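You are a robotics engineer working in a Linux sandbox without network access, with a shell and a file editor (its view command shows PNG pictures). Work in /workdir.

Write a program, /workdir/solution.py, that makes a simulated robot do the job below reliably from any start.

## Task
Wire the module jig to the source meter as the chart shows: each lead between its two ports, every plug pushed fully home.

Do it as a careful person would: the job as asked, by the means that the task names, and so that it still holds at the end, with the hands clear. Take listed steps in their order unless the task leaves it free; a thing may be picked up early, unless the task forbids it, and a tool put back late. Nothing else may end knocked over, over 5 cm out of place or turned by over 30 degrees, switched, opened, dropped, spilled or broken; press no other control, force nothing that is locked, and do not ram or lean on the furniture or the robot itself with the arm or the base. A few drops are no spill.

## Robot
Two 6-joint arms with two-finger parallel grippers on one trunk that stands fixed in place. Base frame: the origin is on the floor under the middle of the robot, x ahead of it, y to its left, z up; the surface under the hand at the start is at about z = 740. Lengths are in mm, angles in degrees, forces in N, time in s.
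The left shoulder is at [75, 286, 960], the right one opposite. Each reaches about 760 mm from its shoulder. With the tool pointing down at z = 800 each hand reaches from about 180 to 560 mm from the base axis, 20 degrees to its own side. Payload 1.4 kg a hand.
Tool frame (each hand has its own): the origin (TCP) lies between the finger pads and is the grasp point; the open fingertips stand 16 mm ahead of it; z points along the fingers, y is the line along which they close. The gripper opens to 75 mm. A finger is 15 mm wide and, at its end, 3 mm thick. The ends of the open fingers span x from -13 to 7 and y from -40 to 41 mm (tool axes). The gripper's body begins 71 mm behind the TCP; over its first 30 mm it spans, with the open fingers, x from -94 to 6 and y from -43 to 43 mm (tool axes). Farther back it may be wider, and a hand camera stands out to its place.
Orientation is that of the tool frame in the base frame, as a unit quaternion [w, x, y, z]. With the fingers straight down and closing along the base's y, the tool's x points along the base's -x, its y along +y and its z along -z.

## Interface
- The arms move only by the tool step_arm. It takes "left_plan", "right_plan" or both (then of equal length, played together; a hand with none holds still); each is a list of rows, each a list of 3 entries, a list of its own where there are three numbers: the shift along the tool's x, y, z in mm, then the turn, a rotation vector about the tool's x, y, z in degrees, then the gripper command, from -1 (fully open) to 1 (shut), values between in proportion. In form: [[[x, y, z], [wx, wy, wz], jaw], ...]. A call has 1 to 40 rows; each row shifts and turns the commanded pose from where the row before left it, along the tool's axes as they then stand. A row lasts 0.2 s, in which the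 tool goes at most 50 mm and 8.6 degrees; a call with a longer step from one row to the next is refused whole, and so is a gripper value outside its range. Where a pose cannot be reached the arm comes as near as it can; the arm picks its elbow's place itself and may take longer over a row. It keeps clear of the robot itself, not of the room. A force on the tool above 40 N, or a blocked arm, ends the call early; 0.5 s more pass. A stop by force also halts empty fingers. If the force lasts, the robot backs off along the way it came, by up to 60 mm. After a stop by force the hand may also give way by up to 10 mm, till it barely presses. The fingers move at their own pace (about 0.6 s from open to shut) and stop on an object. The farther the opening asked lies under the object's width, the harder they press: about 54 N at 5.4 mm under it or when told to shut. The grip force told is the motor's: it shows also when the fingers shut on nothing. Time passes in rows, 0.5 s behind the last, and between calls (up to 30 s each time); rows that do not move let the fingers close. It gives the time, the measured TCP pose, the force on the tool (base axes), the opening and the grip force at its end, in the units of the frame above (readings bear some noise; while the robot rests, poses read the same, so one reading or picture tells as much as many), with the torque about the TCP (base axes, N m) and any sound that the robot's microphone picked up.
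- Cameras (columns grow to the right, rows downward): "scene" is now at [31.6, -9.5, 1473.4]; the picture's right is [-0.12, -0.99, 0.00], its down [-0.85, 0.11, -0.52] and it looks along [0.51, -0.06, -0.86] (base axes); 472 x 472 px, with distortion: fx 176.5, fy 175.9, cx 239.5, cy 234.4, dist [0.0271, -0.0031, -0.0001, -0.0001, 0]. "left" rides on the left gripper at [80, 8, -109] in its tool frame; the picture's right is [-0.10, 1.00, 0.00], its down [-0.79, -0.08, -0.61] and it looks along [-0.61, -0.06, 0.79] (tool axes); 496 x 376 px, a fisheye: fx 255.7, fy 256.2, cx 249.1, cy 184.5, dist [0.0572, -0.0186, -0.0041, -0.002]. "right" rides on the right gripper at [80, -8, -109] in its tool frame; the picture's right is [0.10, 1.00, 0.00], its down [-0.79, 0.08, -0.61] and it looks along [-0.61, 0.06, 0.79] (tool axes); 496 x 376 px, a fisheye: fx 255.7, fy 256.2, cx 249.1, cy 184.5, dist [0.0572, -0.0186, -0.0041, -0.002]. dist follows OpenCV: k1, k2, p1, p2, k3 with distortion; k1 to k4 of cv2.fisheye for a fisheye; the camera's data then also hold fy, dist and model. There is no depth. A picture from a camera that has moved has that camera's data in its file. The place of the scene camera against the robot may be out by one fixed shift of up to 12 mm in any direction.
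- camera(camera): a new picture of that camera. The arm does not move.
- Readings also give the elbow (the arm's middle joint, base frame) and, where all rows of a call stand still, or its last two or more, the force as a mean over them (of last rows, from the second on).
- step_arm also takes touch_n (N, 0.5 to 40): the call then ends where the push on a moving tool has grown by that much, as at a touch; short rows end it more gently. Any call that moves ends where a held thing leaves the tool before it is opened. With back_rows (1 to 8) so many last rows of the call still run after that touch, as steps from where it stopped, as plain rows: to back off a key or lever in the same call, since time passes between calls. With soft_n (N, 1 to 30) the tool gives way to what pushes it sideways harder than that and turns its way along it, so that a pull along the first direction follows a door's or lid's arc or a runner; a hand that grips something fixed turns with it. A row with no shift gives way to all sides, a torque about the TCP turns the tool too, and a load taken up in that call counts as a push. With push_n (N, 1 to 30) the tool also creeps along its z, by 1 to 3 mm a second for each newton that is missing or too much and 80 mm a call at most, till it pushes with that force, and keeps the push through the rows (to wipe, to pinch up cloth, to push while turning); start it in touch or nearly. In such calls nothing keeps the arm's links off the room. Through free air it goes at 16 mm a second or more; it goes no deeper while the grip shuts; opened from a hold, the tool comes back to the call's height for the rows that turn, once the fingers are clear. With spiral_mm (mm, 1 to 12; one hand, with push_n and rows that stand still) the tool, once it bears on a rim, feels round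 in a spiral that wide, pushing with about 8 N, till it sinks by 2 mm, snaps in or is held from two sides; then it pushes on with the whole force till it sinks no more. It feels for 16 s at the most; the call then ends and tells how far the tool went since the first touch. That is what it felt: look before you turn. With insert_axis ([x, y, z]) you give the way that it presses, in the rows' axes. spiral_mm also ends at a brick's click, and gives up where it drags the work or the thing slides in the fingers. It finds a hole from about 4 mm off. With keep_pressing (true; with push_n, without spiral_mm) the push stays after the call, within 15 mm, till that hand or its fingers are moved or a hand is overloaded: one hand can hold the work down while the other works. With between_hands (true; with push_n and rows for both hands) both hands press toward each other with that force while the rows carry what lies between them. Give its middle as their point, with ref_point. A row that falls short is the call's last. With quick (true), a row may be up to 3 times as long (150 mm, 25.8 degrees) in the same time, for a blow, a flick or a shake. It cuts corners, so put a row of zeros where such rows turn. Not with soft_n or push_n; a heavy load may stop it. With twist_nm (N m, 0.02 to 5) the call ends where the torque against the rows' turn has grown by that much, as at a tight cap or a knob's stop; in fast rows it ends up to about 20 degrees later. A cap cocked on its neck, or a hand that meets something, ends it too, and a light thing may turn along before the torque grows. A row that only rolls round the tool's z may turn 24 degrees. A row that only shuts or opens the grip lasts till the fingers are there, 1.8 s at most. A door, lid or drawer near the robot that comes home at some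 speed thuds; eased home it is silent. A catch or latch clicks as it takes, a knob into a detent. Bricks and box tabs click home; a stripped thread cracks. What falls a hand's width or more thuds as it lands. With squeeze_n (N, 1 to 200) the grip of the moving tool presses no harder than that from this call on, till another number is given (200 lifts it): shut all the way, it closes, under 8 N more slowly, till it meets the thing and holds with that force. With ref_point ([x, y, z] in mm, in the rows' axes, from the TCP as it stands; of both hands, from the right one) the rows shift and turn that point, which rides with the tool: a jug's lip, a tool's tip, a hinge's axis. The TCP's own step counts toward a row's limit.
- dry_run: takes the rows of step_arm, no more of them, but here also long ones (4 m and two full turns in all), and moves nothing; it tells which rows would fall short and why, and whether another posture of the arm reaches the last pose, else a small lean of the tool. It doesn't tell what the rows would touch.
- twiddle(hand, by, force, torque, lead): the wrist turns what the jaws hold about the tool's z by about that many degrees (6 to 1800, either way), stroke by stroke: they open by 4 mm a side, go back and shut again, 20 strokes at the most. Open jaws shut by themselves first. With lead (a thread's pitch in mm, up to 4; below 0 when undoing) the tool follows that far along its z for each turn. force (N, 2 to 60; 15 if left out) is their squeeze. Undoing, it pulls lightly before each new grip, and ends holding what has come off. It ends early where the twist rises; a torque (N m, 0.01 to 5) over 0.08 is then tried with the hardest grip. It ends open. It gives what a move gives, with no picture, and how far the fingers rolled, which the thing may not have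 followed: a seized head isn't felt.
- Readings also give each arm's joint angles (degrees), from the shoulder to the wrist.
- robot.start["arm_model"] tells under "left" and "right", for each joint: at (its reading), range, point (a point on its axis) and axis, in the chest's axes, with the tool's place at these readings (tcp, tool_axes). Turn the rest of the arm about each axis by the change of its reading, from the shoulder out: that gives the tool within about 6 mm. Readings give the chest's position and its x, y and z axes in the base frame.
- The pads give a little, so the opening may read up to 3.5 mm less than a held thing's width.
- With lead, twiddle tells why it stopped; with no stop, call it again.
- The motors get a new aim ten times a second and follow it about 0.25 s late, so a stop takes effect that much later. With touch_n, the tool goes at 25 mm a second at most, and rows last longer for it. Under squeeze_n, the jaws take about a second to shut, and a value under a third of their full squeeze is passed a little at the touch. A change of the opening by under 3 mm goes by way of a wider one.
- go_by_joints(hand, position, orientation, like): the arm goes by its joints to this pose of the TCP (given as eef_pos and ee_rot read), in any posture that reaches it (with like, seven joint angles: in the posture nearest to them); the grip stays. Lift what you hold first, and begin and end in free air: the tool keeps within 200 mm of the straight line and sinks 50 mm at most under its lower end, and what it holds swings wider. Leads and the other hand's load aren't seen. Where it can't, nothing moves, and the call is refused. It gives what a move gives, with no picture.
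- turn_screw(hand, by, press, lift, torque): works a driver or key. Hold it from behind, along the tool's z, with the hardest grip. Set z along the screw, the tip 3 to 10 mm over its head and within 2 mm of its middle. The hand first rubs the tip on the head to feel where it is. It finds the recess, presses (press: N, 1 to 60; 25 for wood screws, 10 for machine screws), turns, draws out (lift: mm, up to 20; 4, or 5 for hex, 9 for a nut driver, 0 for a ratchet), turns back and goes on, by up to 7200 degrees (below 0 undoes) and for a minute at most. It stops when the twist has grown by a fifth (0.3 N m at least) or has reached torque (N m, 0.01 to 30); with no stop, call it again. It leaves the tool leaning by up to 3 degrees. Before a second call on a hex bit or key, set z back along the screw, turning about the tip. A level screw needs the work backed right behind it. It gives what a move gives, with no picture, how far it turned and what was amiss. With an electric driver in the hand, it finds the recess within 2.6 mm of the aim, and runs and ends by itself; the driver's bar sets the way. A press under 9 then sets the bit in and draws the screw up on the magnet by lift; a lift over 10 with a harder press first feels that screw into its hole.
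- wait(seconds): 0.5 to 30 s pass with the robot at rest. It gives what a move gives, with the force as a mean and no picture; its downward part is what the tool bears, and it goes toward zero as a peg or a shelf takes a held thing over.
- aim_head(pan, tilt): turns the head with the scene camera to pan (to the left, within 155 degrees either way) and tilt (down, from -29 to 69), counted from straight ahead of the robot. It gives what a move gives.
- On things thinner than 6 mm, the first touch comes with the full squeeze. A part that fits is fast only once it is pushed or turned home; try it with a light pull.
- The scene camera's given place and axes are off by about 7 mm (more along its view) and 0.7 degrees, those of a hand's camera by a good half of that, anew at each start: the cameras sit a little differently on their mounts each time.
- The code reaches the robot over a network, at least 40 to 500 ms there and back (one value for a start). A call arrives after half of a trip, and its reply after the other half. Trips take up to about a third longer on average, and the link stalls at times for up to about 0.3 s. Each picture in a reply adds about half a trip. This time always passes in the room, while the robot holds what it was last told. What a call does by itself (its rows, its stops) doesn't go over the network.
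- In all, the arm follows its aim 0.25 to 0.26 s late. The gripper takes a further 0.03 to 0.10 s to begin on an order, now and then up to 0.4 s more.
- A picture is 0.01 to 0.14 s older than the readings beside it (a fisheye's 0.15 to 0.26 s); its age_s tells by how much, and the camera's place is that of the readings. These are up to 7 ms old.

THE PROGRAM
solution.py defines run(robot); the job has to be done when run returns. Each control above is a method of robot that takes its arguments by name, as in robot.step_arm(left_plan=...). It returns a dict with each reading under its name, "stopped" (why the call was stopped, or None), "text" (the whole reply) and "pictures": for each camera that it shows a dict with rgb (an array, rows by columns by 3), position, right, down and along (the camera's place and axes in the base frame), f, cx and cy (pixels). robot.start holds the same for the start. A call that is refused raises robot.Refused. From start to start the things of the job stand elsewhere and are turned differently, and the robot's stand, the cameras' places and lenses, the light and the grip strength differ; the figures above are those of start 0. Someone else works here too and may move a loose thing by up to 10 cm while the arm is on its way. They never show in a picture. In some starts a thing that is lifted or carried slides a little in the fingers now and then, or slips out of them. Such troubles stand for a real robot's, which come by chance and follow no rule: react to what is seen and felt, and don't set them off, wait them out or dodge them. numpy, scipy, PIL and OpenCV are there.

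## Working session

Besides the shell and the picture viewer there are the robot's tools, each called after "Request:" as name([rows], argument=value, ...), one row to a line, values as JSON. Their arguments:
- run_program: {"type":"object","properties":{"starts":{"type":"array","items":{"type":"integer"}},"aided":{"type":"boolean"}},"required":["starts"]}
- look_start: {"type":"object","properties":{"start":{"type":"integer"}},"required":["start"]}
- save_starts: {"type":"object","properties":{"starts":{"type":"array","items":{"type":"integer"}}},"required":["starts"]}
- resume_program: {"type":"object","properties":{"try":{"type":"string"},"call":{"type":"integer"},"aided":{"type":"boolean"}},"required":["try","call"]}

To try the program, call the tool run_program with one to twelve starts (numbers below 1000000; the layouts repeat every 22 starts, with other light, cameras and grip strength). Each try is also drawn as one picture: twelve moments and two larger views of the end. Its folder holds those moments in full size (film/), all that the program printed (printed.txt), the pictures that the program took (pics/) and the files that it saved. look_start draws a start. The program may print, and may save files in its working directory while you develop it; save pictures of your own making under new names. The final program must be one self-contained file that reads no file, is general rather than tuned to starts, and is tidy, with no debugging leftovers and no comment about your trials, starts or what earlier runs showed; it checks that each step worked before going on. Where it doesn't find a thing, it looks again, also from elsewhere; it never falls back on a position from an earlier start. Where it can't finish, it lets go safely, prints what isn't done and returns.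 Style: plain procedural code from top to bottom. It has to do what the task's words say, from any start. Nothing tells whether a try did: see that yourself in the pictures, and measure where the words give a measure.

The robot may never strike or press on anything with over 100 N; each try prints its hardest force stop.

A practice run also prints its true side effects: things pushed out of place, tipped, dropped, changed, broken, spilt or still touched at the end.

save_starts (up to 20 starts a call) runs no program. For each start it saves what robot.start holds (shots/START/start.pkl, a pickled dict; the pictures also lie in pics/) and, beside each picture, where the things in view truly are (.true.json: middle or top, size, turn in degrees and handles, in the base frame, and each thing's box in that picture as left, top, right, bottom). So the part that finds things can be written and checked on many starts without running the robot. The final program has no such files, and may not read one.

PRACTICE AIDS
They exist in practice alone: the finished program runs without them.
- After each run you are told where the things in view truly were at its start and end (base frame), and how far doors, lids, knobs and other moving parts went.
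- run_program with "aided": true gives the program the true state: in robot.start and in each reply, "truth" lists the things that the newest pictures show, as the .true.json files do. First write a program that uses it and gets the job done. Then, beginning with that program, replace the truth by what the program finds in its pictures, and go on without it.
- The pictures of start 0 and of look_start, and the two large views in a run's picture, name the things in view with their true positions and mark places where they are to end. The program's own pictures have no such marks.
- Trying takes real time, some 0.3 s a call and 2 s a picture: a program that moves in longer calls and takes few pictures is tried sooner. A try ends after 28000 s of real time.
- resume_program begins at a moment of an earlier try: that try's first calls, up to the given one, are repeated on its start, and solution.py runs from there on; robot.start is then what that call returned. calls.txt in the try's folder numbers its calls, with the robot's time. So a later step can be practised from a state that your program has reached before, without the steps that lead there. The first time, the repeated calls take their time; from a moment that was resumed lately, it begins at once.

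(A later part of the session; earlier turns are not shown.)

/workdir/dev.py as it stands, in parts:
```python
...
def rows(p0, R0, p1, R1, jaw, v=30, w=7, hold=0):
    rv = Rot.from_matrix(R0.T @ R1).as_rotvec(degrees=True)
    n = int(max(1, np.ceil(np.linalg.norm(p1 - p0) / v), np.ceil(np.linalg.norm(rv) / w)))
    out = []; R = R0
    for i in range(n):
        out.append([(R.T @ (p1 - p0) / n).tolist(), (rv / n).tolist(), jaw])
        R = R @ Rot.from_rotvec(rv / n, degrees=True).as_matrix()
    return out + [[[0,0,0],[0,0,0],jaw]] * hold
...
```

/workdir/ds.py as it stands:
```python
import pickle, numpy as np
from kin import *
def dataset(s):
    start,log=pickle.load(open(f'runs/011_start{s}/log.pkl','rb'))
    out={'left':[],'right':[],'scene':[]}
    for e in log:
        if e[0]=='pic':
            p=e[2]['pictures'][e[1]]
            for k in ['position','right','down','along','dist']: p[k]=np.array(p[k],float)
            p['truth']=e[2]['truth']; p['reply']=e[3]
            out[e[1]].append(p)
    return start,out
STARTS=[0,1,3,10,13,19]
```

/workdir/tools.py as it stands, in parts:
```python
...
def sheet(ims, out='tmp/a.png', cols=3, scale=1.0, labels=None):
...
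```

View /workdir/tmp/a.png

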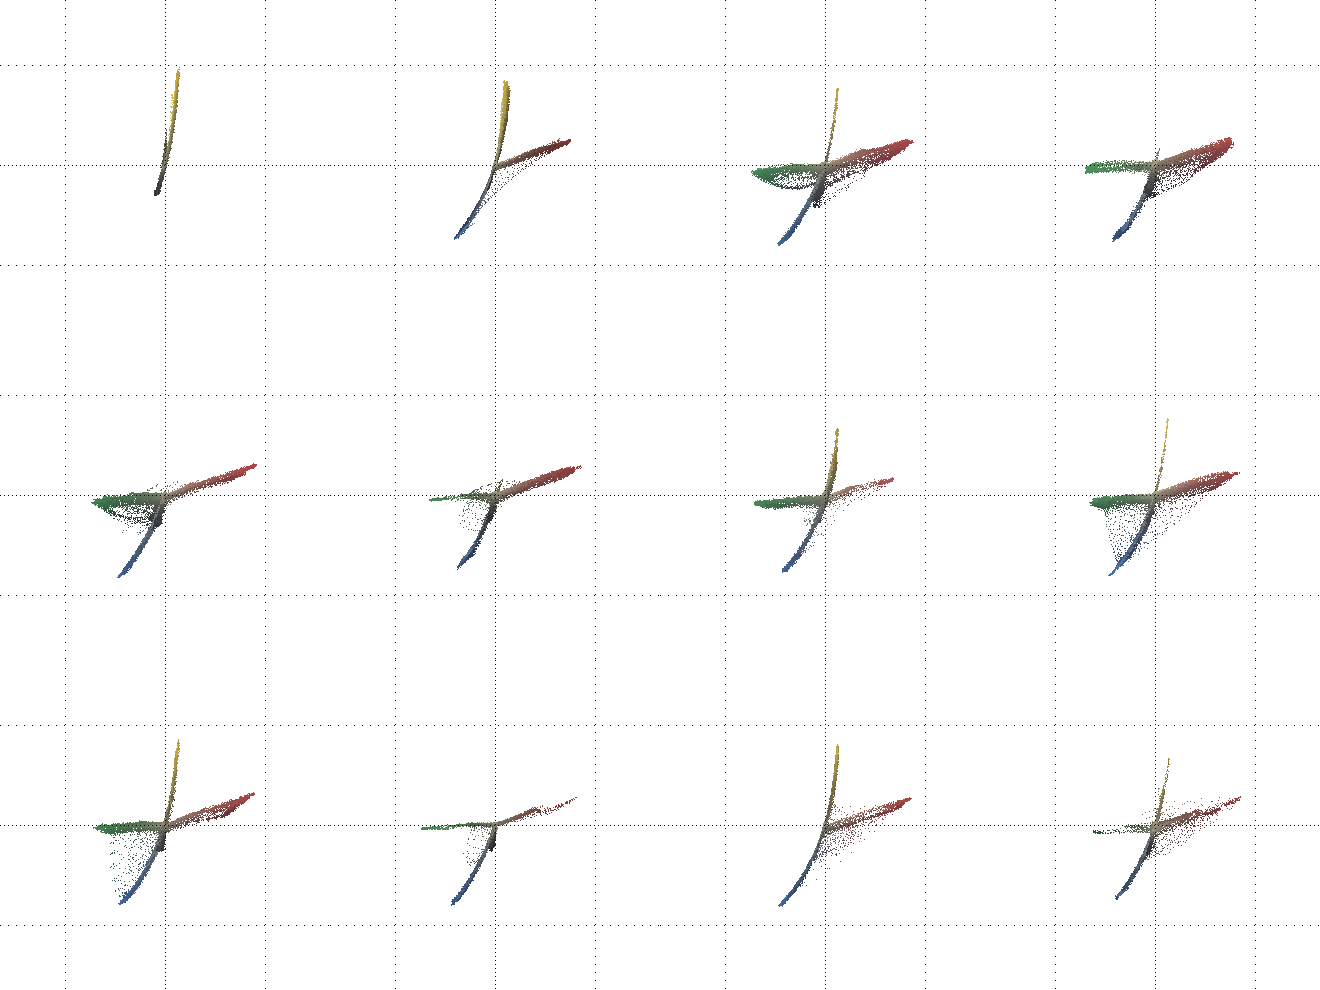

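View /workdir/tmp/b.png

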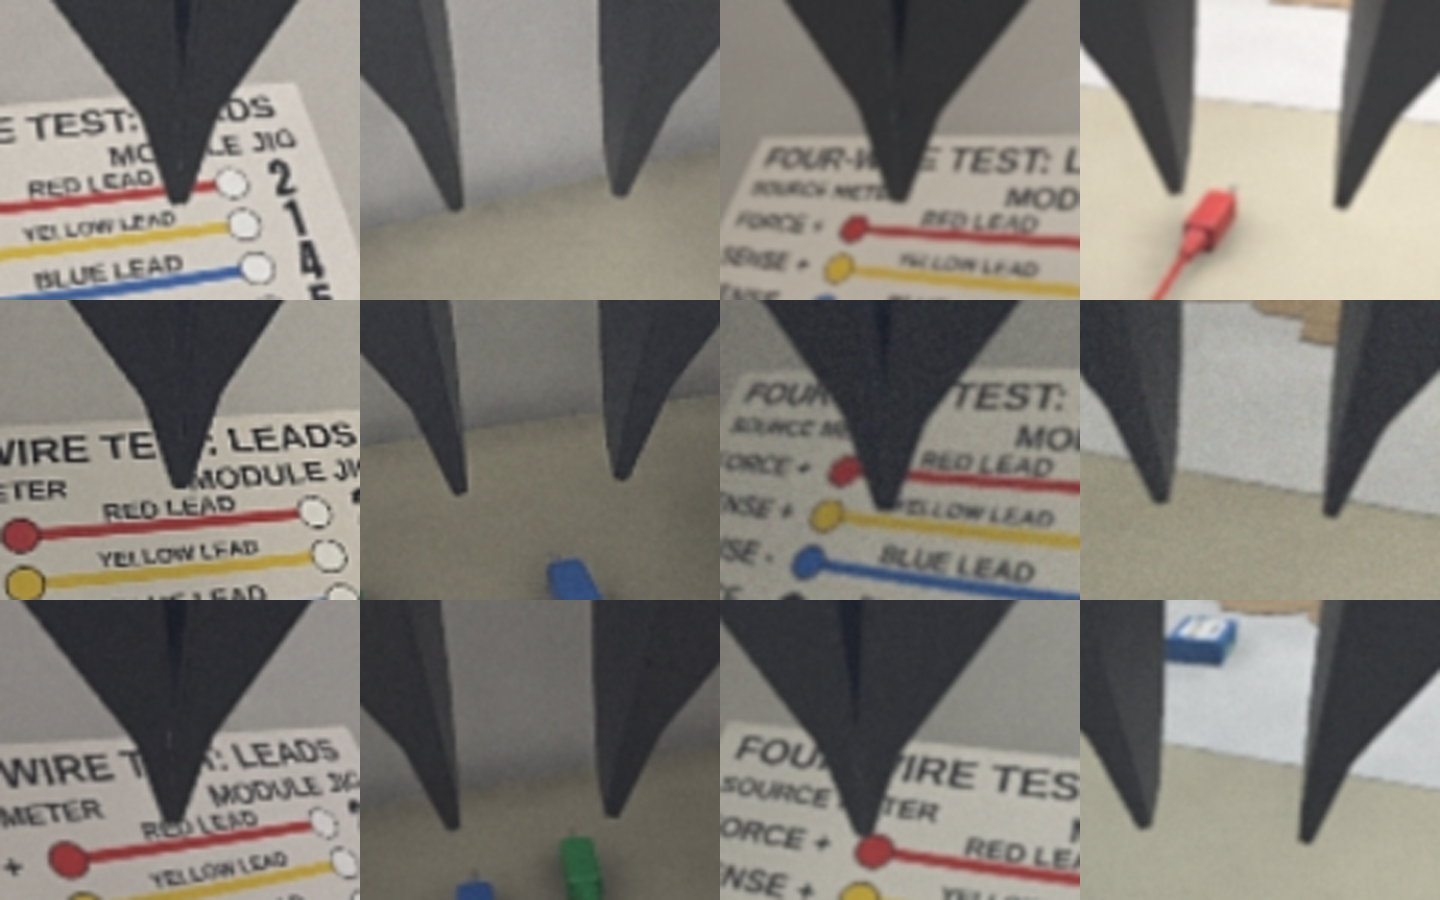

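```bash
mkdir -p /workdir/src && cd /workdir && cat > src/a_base.py <<'E'
"""Wires the module jig to the source meter as the chart shows.

The left hand serves the meter and the right hand the jig. Lengths are in mm; poses are (position, rotation matrix)
in the base frame. A plug's own frame lies in the middle of its body, with x along the pin and z up. A box's frame
lies in its middle socket, with x into the face and y to the left.
"""
import itertools

import cv2
import numpy as np
from scipy.optimize import least_squares, linear_sum_assignment
from scipy.spatial.transform import Rotation

HANDS = ('left', 'right')
SIDE = {'left': 1, 'right': -1}
COLOURS = ('red', 'yellow', 'blue', 'black', 'green')
HUES = {'red': (.85, .28), 'yellow': (.12, .8), 'blue': (-.45, -.78), 'green': (-.7, -.05)}
TABLE_Z = 740.
SOCKET_Z = TABLE_Z + 56
SOCKETS = np.array([[0, y, 0] for y in (80, 40, 0, -40, -80)], float)
UP = np.array([0, 0, 1.])

JOINTS = [0, 1, 3, 4, 5, 6]
STIFFNESS = np.array([80, 80, 80, 10, 10, 10.]) * 1000      # N mm per rad
DEAD_BAND = np.radians([.42, 1.15, .9, .9, .9, 1.1])        # how far friction lets each joint trail its command
DROOP = np.radians([0, -.18, .08, 0, 0, 0])

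FINGERTIP = np.array([-3., 0, 16])
# Cross-sections of a finger in the tool frame: z, rear x, front x, thickness.
FINGER = [(16, 1.5, -7.5, 2), (-12, 4, -24, 6.5), (-58, 6, -80, 27), (-71, 6, -94, 27)]


# ---------------------------------------------------------------- geometry

def rot(vector):
    return Rotation.from_rotvec(vector).as_matrix()


def rotvec(matrix):
    return Rotation.from_matrix(matrix).as_rotvec()


def euler(yaw, pitch=0., roll=0.):
    """Frame whose x points to the given heading and is raised by the given pitch (degrees)."""
    return Rotation.from_euler('ZYX', [yaw, -pitch, roll], degrees=True).as_matrix()


def tool_turn(yaw, pitch=0., roll=0.):
    """Tool orientation with the camera behind and the fingers leaning ahead by the pitch."""
    return euler(yaw, pitch, roll) @ np.diag([-1., 1, -1])


def heading(vector):
    return np.degrees(np.arctan2(vector[1], vector[0]))


def wrap(angle):
    return (angle + 180) % 360 - 180


def from_frame(frame, points):
    return np.asarray(points, float) @ frame[1].T + frame[0]


def into_frame(frame, points):
    return (np.asarray(points, float) - frame[0]) @ frame[1]


def chain(outer, inner):
    return from_frame(outer, inner[0]), outer[1] @ inner[1]


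def invert(frame):
    return -frame[0] @ frame[1], frame[1].T


def grid(*axes):
    return np.stack(np.meshgrid(*axes, indexing='ij'), -1).astype(float).squeeze()


def project(view, points):
    """Pixels at which a hand camera sees the points."""
    v = into_frame(view['camera'], points)
    k = view['dist']
    radius = np.hypot(v[..., 0], v[..., 1]) + 1e-9
    t = np.minimum(np.arctan2(radius, v[..., 2]), 1.4)
    scale = t * np.polyval([k[3], k[2], k[1], k[0], 1], t * t) / radius
    return np.stack([view['cx'] + view['f'] * scale * v[..., 0], view['cy'] + view['fy'] * scale * v[..., 1]], -1)


def rays(view, pixels):
    pixels = np.asarray(pixels, float)
    k = view['dist']
    x, y = (pixels[..., 0] - view['cx']) / view['f'], (pixels[..., 1] - view['cy']) / view['fy']
    t = radius = np.hypot(x, y) + 1e-9
    for _ in range(8):
        t = radius / np.polyval([k[3], k[2], k[1], k[0], 1], t * t)
    return np.stack([x / radius * np.sin(t), y / radius * np.sin(t), np.cos(t)], -1) @ view['camera'][1].T


def at_height(view, pixels, z):
    ray, origin = rays(view, pixels), view['camera'][0]
    return origin + ray * ((z - origin[2]) / np.minimum(ray[..., 2], -1e-3))[..., None]


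def sample(image, pixels):
    pixels = np.asarray(pixels, np.float32)
    table = pixels.reshape(len(pixels), -1, 2)
    values = cv2.remap(np.asarray(image, np.float32), table, None, cv2.INTER_LINEAR)
    return values.reshape(pixels.shape[:-1] + image.shape[2:])


def blur(image, sigma):
    return cv2.GaussianBlur(np.asarray(image, np.float32), (0, 0), sigma)


def grow(image, size):
    kernel = cv2.getStructuringElement(cv2.MORPH_ELLIPSE, (2 * size + 1, 2 * size + 1))
    return cv2.dilate(np.asarray(image, np.float32), kernel)


def peaks(score, spacing, least, count):
    """Rows and columns of the highest local maxima."""
    found = np.argwhere((score >= grow(score, spacing)) & (score > least))
    return found[np.argsort(-score[tuple(found.T)])[:count]]


def cover(view, solids):
    """Mask of the pixels that convex solids, each given by points, take up."""
    mask = np.zeros(view['rgb'].shape[:2], np.uint8)
    for points in solids:
        hull = cv2.convexHull(np.round(project(view, points) * 16).astype(np.int32))
        cv2.fillConvexPoly(mask, hull, 1, shift=4)
    return mask > 0


# ---------------------------------------------------------------- kinematics

def arm_model(start, hand):
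    model = start['arm_model'][hand]
    chest = np.array(start['chest position']), np.array(start['chest axes']).T
    axes = np.array(model['axis'])[JOINTS] @ chest[1].T
    return {'at': np.radians(model['at'])[JOINTS], 'range': np.radians(model['range'])[JOINTS].T,
            'points': from_frame(chest, np.array(model['point'])[JOINTS]),
            'axes': axes / np.linalg.norm(axes, axis=1)[:, None],
            'tool': (from_frame(chest, model['tcp']), rot(rotvec(chest[1] @ np.array(model['tool_axes']).T)))}


def forward(arm, joints):
    """Tool pose and Jacobian at the joint angles."""
    model = arm['model']
    frame, axes, points = (np.zeros(3), np.eye(3)), [], []
    for axis, point, turn in zip(model['axes'], model['points'], rot(model['axes'] * (joints - model['at'])[:, None])):
        axes.append(frame[1] @ axis)
        points.append(from_frame(frame, point))
        frame = chain(frame, (point - turn @ point, turn))
    tool = chain(frame, model['tool'])
    return tool, np.vstack([np.cross(axes, tool[0] - points).T, np.transpose(axes)])


def inverse(arm, pose, joints):
    weights = np.array([1, 1, 1, 200, 200, 200.])
    for _ in range(40):
        tool, jacobian = forward(arm, joints)
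        error = np.r_[pose[0] - tool[0], rotvec(pose[1] @ tool[1].T)] * weights
        if np.linalg.norm(error) < .01:
            break
        jacobian = jacobian * weights[:, None]
        change = np.linalg.solve(jacobian.T @ jacobian + 4 * np.eye(6), jacobian.T @ error)
        joints = joints + change * min(1, .4 / np.abs(change).max())
    return joints


def read_pose(reply, hand):
    w, x, y, z = reply[hand + '_ee_rot']
    return np.array(reply[hand + '_eef_pos'], float), Rotation.from_quat([x, y, z, w]).as_matrix()


def read_joints(arm, reply):
    """Joint readings, made finer by the pose reading."""
    joints = np.radians(reply[arm['hand'] + '_joint angles'])[JOINTS]
    pose = read_pose(reply, arm['hand'])
    tool, jacobian = forward(arm, joints)
    weights = np.array([1, 1, 1, 80, 80, 80.])
    jacobian = jacobian * weights[:, None]
    error = weights * np.r_[pose[0] - tool[0], rotvec(pose[1] @ tool[1].T)]
    return joints + np.linalg.solve(jacobian.T @ jacobian + 200 ** 2 * np.eye(6), jacobian.T @ error)


def finger_solids(opening):
    return [np.array([[x, side * (opening / 2 + y), z] for z, rear, front, thick in pair
                      for x in (rear, front) for y in (0, thick)])
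            for side in (1, -1) for pair in zip(FINGER, FINGER[1:])]
E
cat > t1.py <<'E'
import sys; sys.path.insert(0,'src')
from a_base import *
from ds import dataset, STARTS
from tools import sheet, load
import pickle
np.set_printoptions(precision=2,suppress=True,linewidth=200)
def fingertip(view, grey, opening, side):
    y = side*(opening/2+1)
    tip, knuckle = project(view, [[1.5,y,16],[4,y+side*2.5,-12]])
    along = (tip-knuckle)/np.linalg.norm(tip-knuckle)
    pixels = tip + grid(np.arange(-50,22,.25),np.arange(-22,22,.25)) @ np.array([along,[-along[1],along[0]]])
    patch = sample(grey,pixels)
    dark, light = np.percentile(patch[:80],15), np.percentile(patch[160:],50)
    count, labels, stats, _ = cv2.connectedComponentsWithStats((patch < (dark+light)/2).astype(np.uint8))
    if count<2: return None
    cells = np.argwhere(labels == 1+np.argmax(stats[1:,4]))
    end = cells[:,0].max()
    return pixels[end, int(round(cells[cells[:,0]>end-10,1].mean()))]
ims=[];E=[]
for s in STARTS:
    st,d=dataset(s)
    for h in HANDS:
        p=d[h][0]; sd=SIDE[h]
        ax=np.array([[-.0975*sd,.995,0],[0,0,0],[-.609,-.0595*sd,.791]]); ax[1]=np.cross(ax[2],ax[0]); 
        mount=(np.array([80,8*sd,-109.]),rot(rotvec(ax.T)))
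        v=dict(p,camera=mount)
        obs=[];pts=[]
        for ks in [(0,4,5,-1),(9,10,11)]:
            w=d[h][ks[0]]['reply'][h+'_width']
            G=[blur((d[h][k] if k>=0 else st['pictures'][h])['rgb'].max(2),.5) for k in ks]
            g=np.max(G,0)
            for side in (1,-1):
                obs.append(fingertip(v,g,w,side)); pts.append([1.5,side*(w/2+1),16])
        obs=np.array(obs)
        f=lambda x:(project(dict(v,camera=(mount[0]+x,mount[1])),pts)-obs).ravel()
        r=least_squares(f,np.zeros(3)); print(s,h,r.x,r.fun,w); E.append(r.x*[1,sd,1])
        v['camera']=(mount[0]+r.x,mount[1])
        if s in (1,10):
          for k in (4,10,6):
            im=d[h][k]['rgb'].copy(); m=cover(v,finger_solids(d[h][k]['reply'][h+'_width']))
            im[(grow(m,1)>0)&~m]=(255,0,255); ims.append(im[::-1,::-1][60:260,70:430])
print(np.mean(E,0),np.std(E,0))
sheet(ims,cols=3,scale=1.4)
E
python t1.py
```

```text
0 left [-2.56  1.1   1.39] [ 0.16 -0.02 -0.18 -0.5  -0.33  0.48  0.35  0.02] 28.0
0 right [-3.05  2.29  3.68] [ 0.22 -0.32 -0.24 -0.02 -0.5  -0.02  0.53  0.35] 27.8
1 left [ 2.34  2.11 -0.64] [ 0.16  0.64 -0.22 -1.15 -0.23  0.53  0.27 -0.06] 28.4
1 right [ 3.48  1.78 -9.43] [ 5.78 -2.78  2.58  0.98 -7.3   0.58 -0.66  1.17] 28.1
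3 left [-4.1  -0.03 -3.26] [ 0.19 -0.27 -0.23 -0.05 -0.5   0.24  0.55  0.07] 27.6
3 right [-6.5  -3.76 -4.29] [ 0.15 -0.2  -0.12  0.02 -0.28 -0.11  0.26  0.28] 28.3
10 left [ -0.15  -1.9  -10.12] [ 0.01 -0.26 -0.43 -0.25 -0.32  0.33  0.72  0.17] 27.9
10 right [-3.32 -0.79  0.76] [ 0.34 -0.81 -0.11  0.32 -0.49 -0.25  0.29  0.71] 27.4
13 left [ 2.55  0.48 -4.49] [ 0.1   0.13 -0.16 -0.82 -0.18  0.39  0.23  0.28] 27.8
13 right [-7.26 -1.33  1.91] [ 0.15 -0.48 -0.17  0.25 -0.29  0.06  0.32  0.15] 27.8
19 left [-1.84 -2.86  1.42] [ 0.19  1.48 -0.36 -1.38 -0.3   0.18  0.41 -0.31] 28.4
19 right [ 14.5    6.42 -26.38] [  8.55   2.68   4.82  -0.42 -11.38  -1.66  -1.59  -0.54] 27.5
[-0.49 -0.48 -4.12] [5.58 2.6  7.93]
```

View /workdir/tmp/a.png

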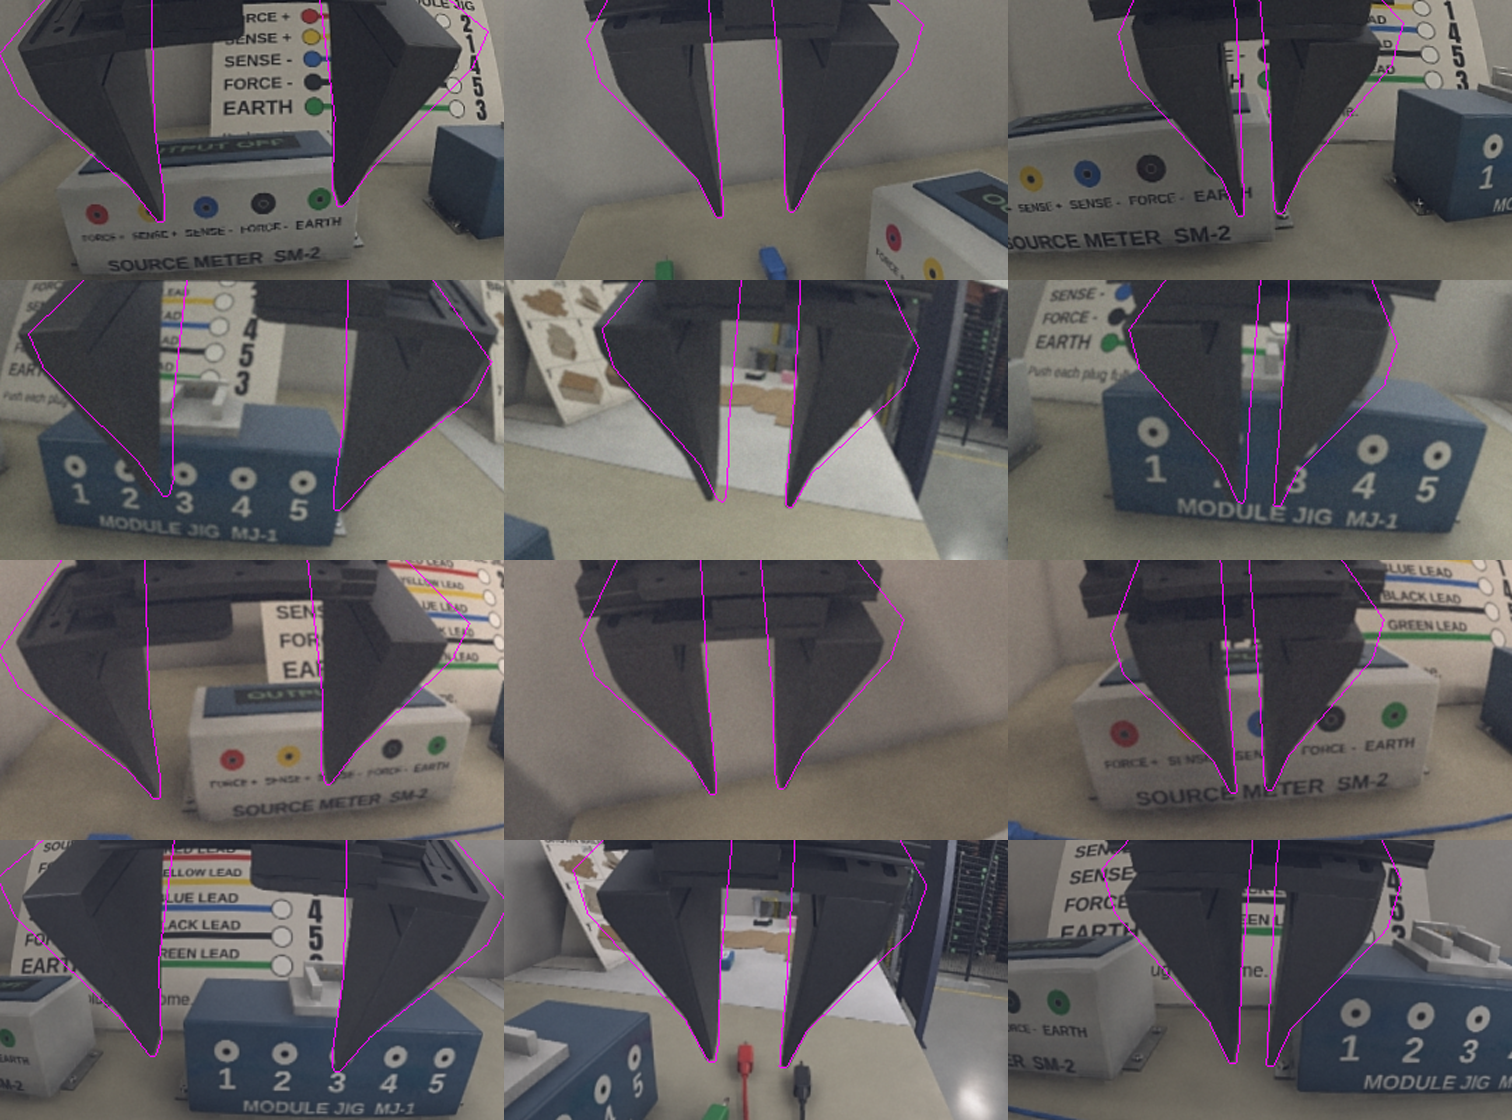

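```bash
cd /workdir && sed -i 's/^FINGER = .*/FINGER = [(16, 1.5, -7.5, 2), (-12, 4, -26, 6.5), (-52, 6, -78, 24), (-71, 6, -94, 24)]/' src/a_base.py && cat > src/b_see.py <<'E'
from a_base import *
# ---------------------------------------------------------------- seeing

def block(low, high):
    return np.array(list(itertools.product(*zip(low, high))), float)


def plug_solids():
    """The body with its rounded edges, and the cone behind it."""
    half = np.array([16, 7, 7.])
    cuts = [2.2 * (1 - np.array(n) / np.linalg.norm(n)) for n in itertools.product((0, 1), repeat=3) if any(n)]
    turns = np.arange(12) * np.pi / 6
    cone = [[x, radius * np.cos(t), radius * np.sin(t)] for x, radius in ((-16, 5.), (-31, 2.6)) for t in turns]
    return [np.vstack([block(cut - half, half - cut) for cut in cuts]), np.array(cone)]


PLUG_SOLIDS = plug_solids()


def open_pixels(view):
    """Mask of what neither the gripper nor the rim of the lens hides."""
    solids = finger_solids(view['opening']) + [block((-94, y, -100), (14, y + 23, -56)) for y in (-46, -23, 0, 23)]
    hidden = grow(cover(view, [from_frame(view['tool'], s) for s in solids]), 1) > 0
    pixels = grid(*map(np.arange, hidden.shape))
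    return ~hidden & (np.linalg.norm(pixels - [view['cy'], view['cx']], axis=-1) < 1.06 * view['f'])


def colour_maps(view, table):
    """For each lead colour, how far each pixel has it (0 to 1), judged against the table's colour."""
    logs = np.log(blur(view['rgb'], .6) + 4) - np.log(table + 4)
    chroma = np.stack([logs[..., 0] - logs[..., 1], logs[..., :2].mean(-1) - logs[..., 2]], -1)
    maps = {}
    for colour, hue in HUES.items():
        strength = np.linalg.norm(hue)
        along = chroma @ hue / strength ** 2
        across = np.abs(chroma @ [-hue[1], hue[0]]) / strength ** 2
        least = .42 if colour == 'blue' else .22
        maps[colour] = np.clip((along - np.maximum(across - .25, 0) - least) / .3, 0, 1)
    light = logs.max(-1)
    ground = blur(cv2.morphologyEx(blur(light, 1.5), cv2.MORPH_CLOSE, np.ones((51, 51))), 4)
    dark = np.clip((np.minimum(ground, .1) - light - .25) / .2, 0, 1)
    maps['black'] = dark * np.clip((.3 - np.linalg.norm(chroma - [-.04, -.16], axis=-1)) / .1, 0, 1)
    return maps


def silhouette(view, plug, pixels):
    """How far a plug at that pose covers each pixel (0 to 1)."""
    distance = np.inf
    for solid in PLUG_SOLIDS:
        points = project(view, from_frame(plug, solid))
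        hull = points[cv2.convexHull(points.astype(np.float32), returnPoints=False)[:, 0]]
        edges = np.roll(hull, -1, 0) - hull
        normals = np.c_[edges[:, 1], -edges[:, 0]] / (np.linalg.norm(edges, axis=1)[:, None] + 1e-9)
        distance = np.minimum(distance, (pixels @ normals.T - (normals * hull).sum(1)).max(1))
    return np.clip(.5 - distance / 2, 0, 1)


def window(view, usable, points, margin):
    """The usable pixels around the image of the points, as columns and rows."""
    seen = project(view, points)
    low = np.maximum(seen.min(0) - margin, 0).astype(int)
    high = np.maximum(seen.max(0) + margin + 1, 0).astype(int)
    return np.argwhere(usable[low[1]:high[1], low[0]:high[0]])[:, ::-1] + low


def fit_plug(view, tint, usable, pose_of, guess, spread):
    """Fits the plug's outline to a colour map. Gives the pose's parameters and the match (about 1 when good)."""
    found = guess = np.array(guess, float)
    for _ in range(2):
        pixels = window(view, usable, from_frame(pose_of(found), np.vstack(PLUG_SOLIDS)), 7)
        if len(pixels) < 100:
            return guess, 0.
        seen = tint[pixels[:, 1], pixels[:, 0]]
        found = found + least_squares(
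            lambda d: np.r_[silhouette(view, pose_of(found + d), pixels) - seen, (found + d - guess) / spread],
            np.zeros(len(guess)), method='lm', x_scale=1., ftol=1e-3, max_nfev=60).x
    shape = silhouette(view, pose_of(found), pixels)
    return found, shape @ seen / (shape @ shape + 5)


def lying(place):
    return np.array([place[0], place[1], TABLE_Z + 7]), euler(place[2])


def find_plugs(view, tint, usable, xs, ys):
    """Plugs lying within a stretch of the table, best first, as (match, (x, y, heading))."""
    ground = grid(np.arange(*xs, 2.), np.arange(*ys, 2.), [TABLE_Z + 7])
    thick = blur(sample(tint * usable, project(view, ground)), 2.5)
    found = []
    for cell in peaks(thick, 9, .5, 4):
        spot = ground[tuple(cell)]
        pixels = window(view, usable, spot + block((-32, -32, -7), (32, 32, 7)), 2)
        vote = tint[pixels[:, 1], pixels[:, 0]] - .5

        def support(place):
            shape = silhouette(view, lying(place), pixels)
            return 2 * shape @ vote / (shape.sum() + 5)

        yaw = max(range(0, 360, 20), key=lambda a: support((*spot[:2], a)))
        fits = [fit_plug(view, tint, usable, lying, (*spot[:2], a), (30, 30, 90))[0] for a in (yaw, yaw + 180)]
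        place = max(fits, key=support)
        found.append((support(place), np.r_[place[:2], wrap(place[2])]))
    return sorted(found, key=lambda f: -f[0])


def ring_scores(view, hand, box, ys, zs):
    """How much each point of a grid on a box's face (0.5 mm apart) looks like a socket."""
    points = from_frame(box, grid([0], np.arange(*ys, .5), np.arange(*zs, .5)))
    face = sample(view['rgb'].min(2), project(view, points))
    radius = np.linalg.norm(grid(np.arange(-23, 24), np.arange(-23, 24)), axis=-1) / 2
    ring = radius > 8 if hand == 'left' else (radius < 8) & (radius > 2.8)
    score = cv2.matchTemplate(face, blur(ring, 2), cv2.TM_CCOEFF_NORMED)
    return points[23:-23, 23:-23], score


def find_socket_row(view, hand):
    """Pixels of the five sockets of the hand's box, from left to right, or None."""
    best, row = .55, None
    for x in (480, 530, 580):
        plane = np.array([x, SIDE[hand] * 170, SOCKET_Z]), np.eye(3)
        points, score = ring_scores(view, hand, plane, (-220, 220), (-70, 70))
        cells = peaks(score, 12, .5, 20)
        if len(cells) < 5:
            continue
        pixels, scores = project(view, points[tuple(cells.T)]), score[tuple(cells.T)]
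        places = at_height(view, pixels, SOCKET_Z)
        for first, last in itertools.permutations(places, 2):
            span = first - last
            if not 125 < span[1] < 200 or abs(span[0]) > 70:
                continue
            gaps = np.linalg.norm(project(view, np.linspace(first, last, 5))[:, None] - pixels, axis=-1)
            merit = scores[gaps.argmin(1)].mean()
            if gaps.min(1).max() < 2.5 and merit > best:
                best, row = merit, pixels[gaps.argmin(1)]
    return row
E
cat > t2.py <<'E'
import sys,time; sys.path.insert(0,'src')
from b_see import *
from ds import dataset, STARTS
from tools import sheet, load
import pickle
np.set_printoptions(precision=1,suppress=True,linewidth=200)
def mkview(st,p,h):
    arm={'hand':h,'model':arm_model(st,h)}; sd=SIDE[h]
    ax=np.array([[-.0975*sd,.995,0],[0,0,0],[-.609,-.0595*sd,.791]]); ax[1]=np.cross(ax[2],ax[0])
    mount=(np.array([80,8*sd,-109.]),rot(rotvec(ax.T)))
    q=read_joints(arm,p['reply']); tool=forward(arm,q)[0]
    return dict(p,tool=tool,camera=chain(tool,mount),opening=p['reply'][h+'_width'],joints=q,mount=mount,arm=arm)
def truth(st):
    out={}
    for c in COLOURS:
        P=[np.array(t['centre']) for t in st if t['name']==c+' plug']; K=np.array([t['corners'] for t in st if t['name']==c+' lead'][0])
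        out[c]=[np.r_[p,heading(p-K[np.argmin(abs(np.linalg.norm(K-p,axis=1)-31))])] for p in P]
    return out
def outline(im,v,plug,col=(255,0,255),k=1):
    for s in PLUG_SOLIDS:
        cv2.polylines(im,[cv2.convexHull(np.round(((project(v,from_frame(plug,s))+.5)*k-.5)*16).astype(np.int32))],True,col,1,cv2.LINE_AA,4)
if __name__=='__main__':
  ims=[];OBS={}
  for s in STARTS:
    st,d=dataset(s); T=truth(d['scene'][0]['truth'])
    for h in HANDS:
        v=mkview(st,d[h][1],h); table=np.median(sample(v['rgb'],project(v,grid(np.arange(320,470,5),SIDE[h]*np.arange(50,330,5),[740]))).reshape(-1,3),0)
        OBS[s,h]=[]
        for k,p in enumerate(d[h]):
            t0=time.time(); v=mkview(st,p,h); im=cv2.resize(v['rgb'],None,fx=2,fy=2,interpolation=cv2.INTER_CUBIC); ob={'plugs':[]}
            row=find_socket_row(v,h); ob['row']=row
            if row is not None:
                for u in row: cv2.circle(im,tuple(np.round((u*2+.5)*16).astype(int)),32,(255,0,255),1,cv2.LINE_AA,4)
            M=colour_maps(v,table); us=~(grow(~open_pixels(v),12)>0)
            for c in COLOURS:
                for t in T[c]:
                    u=project(v,t[:3])
                    if not(25<u[0]<470 and 25<u[1]<350) or not us[int(u[1]),int(u[0])]: continue
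                    f=find_plugs(v,M[c],us,(t[0]-50,t[0]+50),(t[1]-70,t[1]+70))
                    if k==1 and t[1]*SIDE[h]>0: print(s,h,c,[(round(m,2),pl[:2]-t[:2],round(wrap(pl[2]-t[3]))) for m,pl in f])
                    if f and f[0][0]>.5:
                        outline(im,v,lying(f[0][1]),k=2); ob['plugs'].append((t,project(v,lying(f[0][1])[0]),f[0][0]))
            ob['view']={a:b for a,b in v.items() if a not in('rgb','truth')}; OBS[s,h].append(ob)
            if s in(1,19) and k in (1,11): ims.append(im[::-1,::-1][330:])
  pickle.dump(OBS,open('tmp/obs.pkl','wb')); sheet(ims,cols=2)
  for k,o in OBS.items(): print(k,[(int(b['row'] is not None),len(b['plugs'])) for b in o])
E
time python t2.py | sed 's/np.float64//g; s/array//g'
```

```text
0 left red [((0.79), ([ 40.8, -12.8]), -2)]
0 left yellow [((0.94), ([22.2, -5.9]), 0)]
0 left blue [((0.74), ([37.8, -2.4]), 4)]
0 left black [((0.95), ([-29. ,  77.3]), -169), ((0.92), ([20.9, -7.2]), 0)]
0 left green [((0.87), ([36.6,  3. ]), 3)]
0 right red [((0.77), ([20.2,  1.9]), 3)]
0 right yellow [((0.89), ([7. , 0.4]), 2)]
0 right blue [((0.54), ([14.4,  3.9]), 4)]
0 right black [((0.81), ([11.5,  1.9]), 2)]
0 right green [((0.8), ([11.6,  9.1]), 3)]
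1 left red [((0.91), ([14.7, -9.9]), -3)]
1 left blue [((0.69), ([ 18.1, -10.2]), -3)]
1 left black [((0.85), ([14.3, -9.7]), -1)]
1 left green [((0.86), ([16.2, -8.6]), 0)]
1 right red [((0.88), ([24.8, 14.2]), 2)]
1 right blue [((0.77), ([23.2, 21.2]), 1)]
1 right black [((0.92), ([25.2, 16.6]), 3)]
1 right green [((0.9), ([18. , 17.8]), 2)]
3 left red [((0.85), ([ 1.4, -8.3]), 2)]
3 left blue [((0.65), ([ -4.1, -11. ]), -1)]
3 left black [((0.82), ([ -1.8, -12.7]), -4), ((0.26), ([ 43.5, -70.5]), 0), ((-0.02), ([ -9.7, -70.4]), 5)]
3 left green [((0.76), ([ -5.8, -10.6]), 0)]
3 right red [((0.75), ([-10.4,  15.7]), -1)]
3 right blue [((0.63), ([-0.5, 12.2]), -3)]
3 right black [((0.75), ([-8.7, 13.3]), -3)]
3 right green [((0.83), ([ 2. , 13.8]), -1)]
10 left red [((0.71), ([27.8, -7.6]), -4)]
10 left blue [((0.61), ([40.5, -5.3]), -4)]
10 left black [((0.63), ([25.8, -2.7]), -2)]
10 left green [((0.81), ([30.4, -5.4]), -3)]
10 right red [((0.87), ([24.6, -3.1]), 4)]
10 right blue [((0.62), ([13.5,  0. ]), 1)]
10 right black [((0.78), ([20.1, -2.4]), 3)]
10 right green [((0.86), ([18.6,  0.9]), 2)]
13 left red [((0.77), ([-11.5,   9.1]), -1)]
13 left blue [((0.57), ([-9.6,  6.1]), -2)]
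13 left green [((0.7), ([-14. ,   3.1]), 0)]
13 right red [((0.85), ([2.8, 8.7]), 1)]
13 right blue [((0.71), ([0.5, 8.3]), 1)]
13 right green [((0.87), ([-2. ,  7.8]), 2)]
19 left red [((0.85), ([ 12.9, -12.6]), 2)]
19 left yellow [((0.85), ([ -2.8, -11.2]), 3)]
19 left blue [((0.69), ([ 5.7, -8.3]), 2)]
19 left black [((0.6), ([14.9, -8.9]), 0), ((-0.47), ([-34.3,  34. ]), 90)]
19 left green [((0.83), ([ 7. , -6.2]), 3)]
19 right red [((0.59), ([-30.6, -18.2]), 0)]
19 right yellow [((0.77), ([-29.9, -27.4]), -1)]
19 right blue [((0.32), ([-22.6, -19.5]), 0)]
19 right black [((0.88), ([-25.8, -18.1]), -1)]
19 right green [((0.65), ([-26.6, -20.5]), 0)]
(0, 'left') [(0, 5), (0, 6), (1, 3), (0, 0), (0, 3), (0, 3), (0, 3), (0, 3), (0, 4), (0, 3), (0, 3), (0, 3), (0, 3), (0, 4)]
(0, 'right') [(1, 7), (0, 7), (1, 3), (0, 2), (1, 4), (0, 3), (1, 3), (0, 3), (0, 5), (0, 4), (1, 4), (0, 3), (0, 4), (0, 3)]
(1, 'left') [(1, 6), (1, 6), (1, 0), (0, 0), (1, 1), (0, 1), (1, 0), (1, 1), (0, 2), (1, 3), (0, 4), (0, 2), (0, 3), (0, 4)]
(1, 'right') [(1, 4), (1, 4), (1, 0), (0, 0), (1, 2), (1, 2), (0, 1), (1, 2), (0, 4), (0, 2), (0, 2), (0, 2), (0, 4), (0, 5)]
(3, 'left') [(1, 6), (0, 6), (1, 1), (0, 0), (1, 3), (0, 1), (0, 1), (0, 4), (0, 4), (0, 3), (0, 3), (0, 4), (0, 3), (0, 3)]
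(3, 'right') [(1, 5), (1, 6), (1, 0), (0, 0), (1, 3), (0, 2), (0, 1), (0, 2), (0, 4), (1, 2), (0, 3), (0, 2), (0, 3), (0, 3)]
(10, 'left') [(0, 4), (0, 4), (1, 1), (0, 0), (0, 2), (0, 2), (0, 1), (1, 2), (0, 3), (0, 1), (0, 2), (0, 1), (0, 3), (0, 1)]
(10, 'right') [(1, 7), (1, 7), (1, 1), (0, 0), (1, 1), (0, 1), (1, 1), (0, 3), (0, 3), (1, 3), (0, 4), (0, 2), (0, 3), (0, 2)]
(13, 'left') [(1, 4), (1, 4), (1, 2), (0, 1), (1, 3), (1, 2), (1, 1), (1, 3), (0, 2), (1, 4), (0, 4), (0, 3), (0, 3), (0, 3)]
(13, 'right') [(1, 4), (1, 4), (1, 1), (0, 0), (1, 2), (0, 2), (1, 2), (1, 2), (0, 3), (0, 2), (0, 2), (0, 2), (0, 3), (0, 3)]
(19, 'left') [(1, 7), (0, 8), (1, 3), (0, 2), (0, 6), (0, 4), (0, 5), (0, 4), (0, 5), (0, 3), (0, 3), (0, 3), (0, 3), (1, 4)]
(19, 'right') [(1, 6), (1, 6), (1, 5), (0, 0), (1, 5), (0, 2), (0, 4), (1, 3), (0, 3), (1, 4), (0, 3), (0, 3), (0, 3), (0, 2)]
real	1m13.192s
user	1m32.352s
sys	0m0.966s
```

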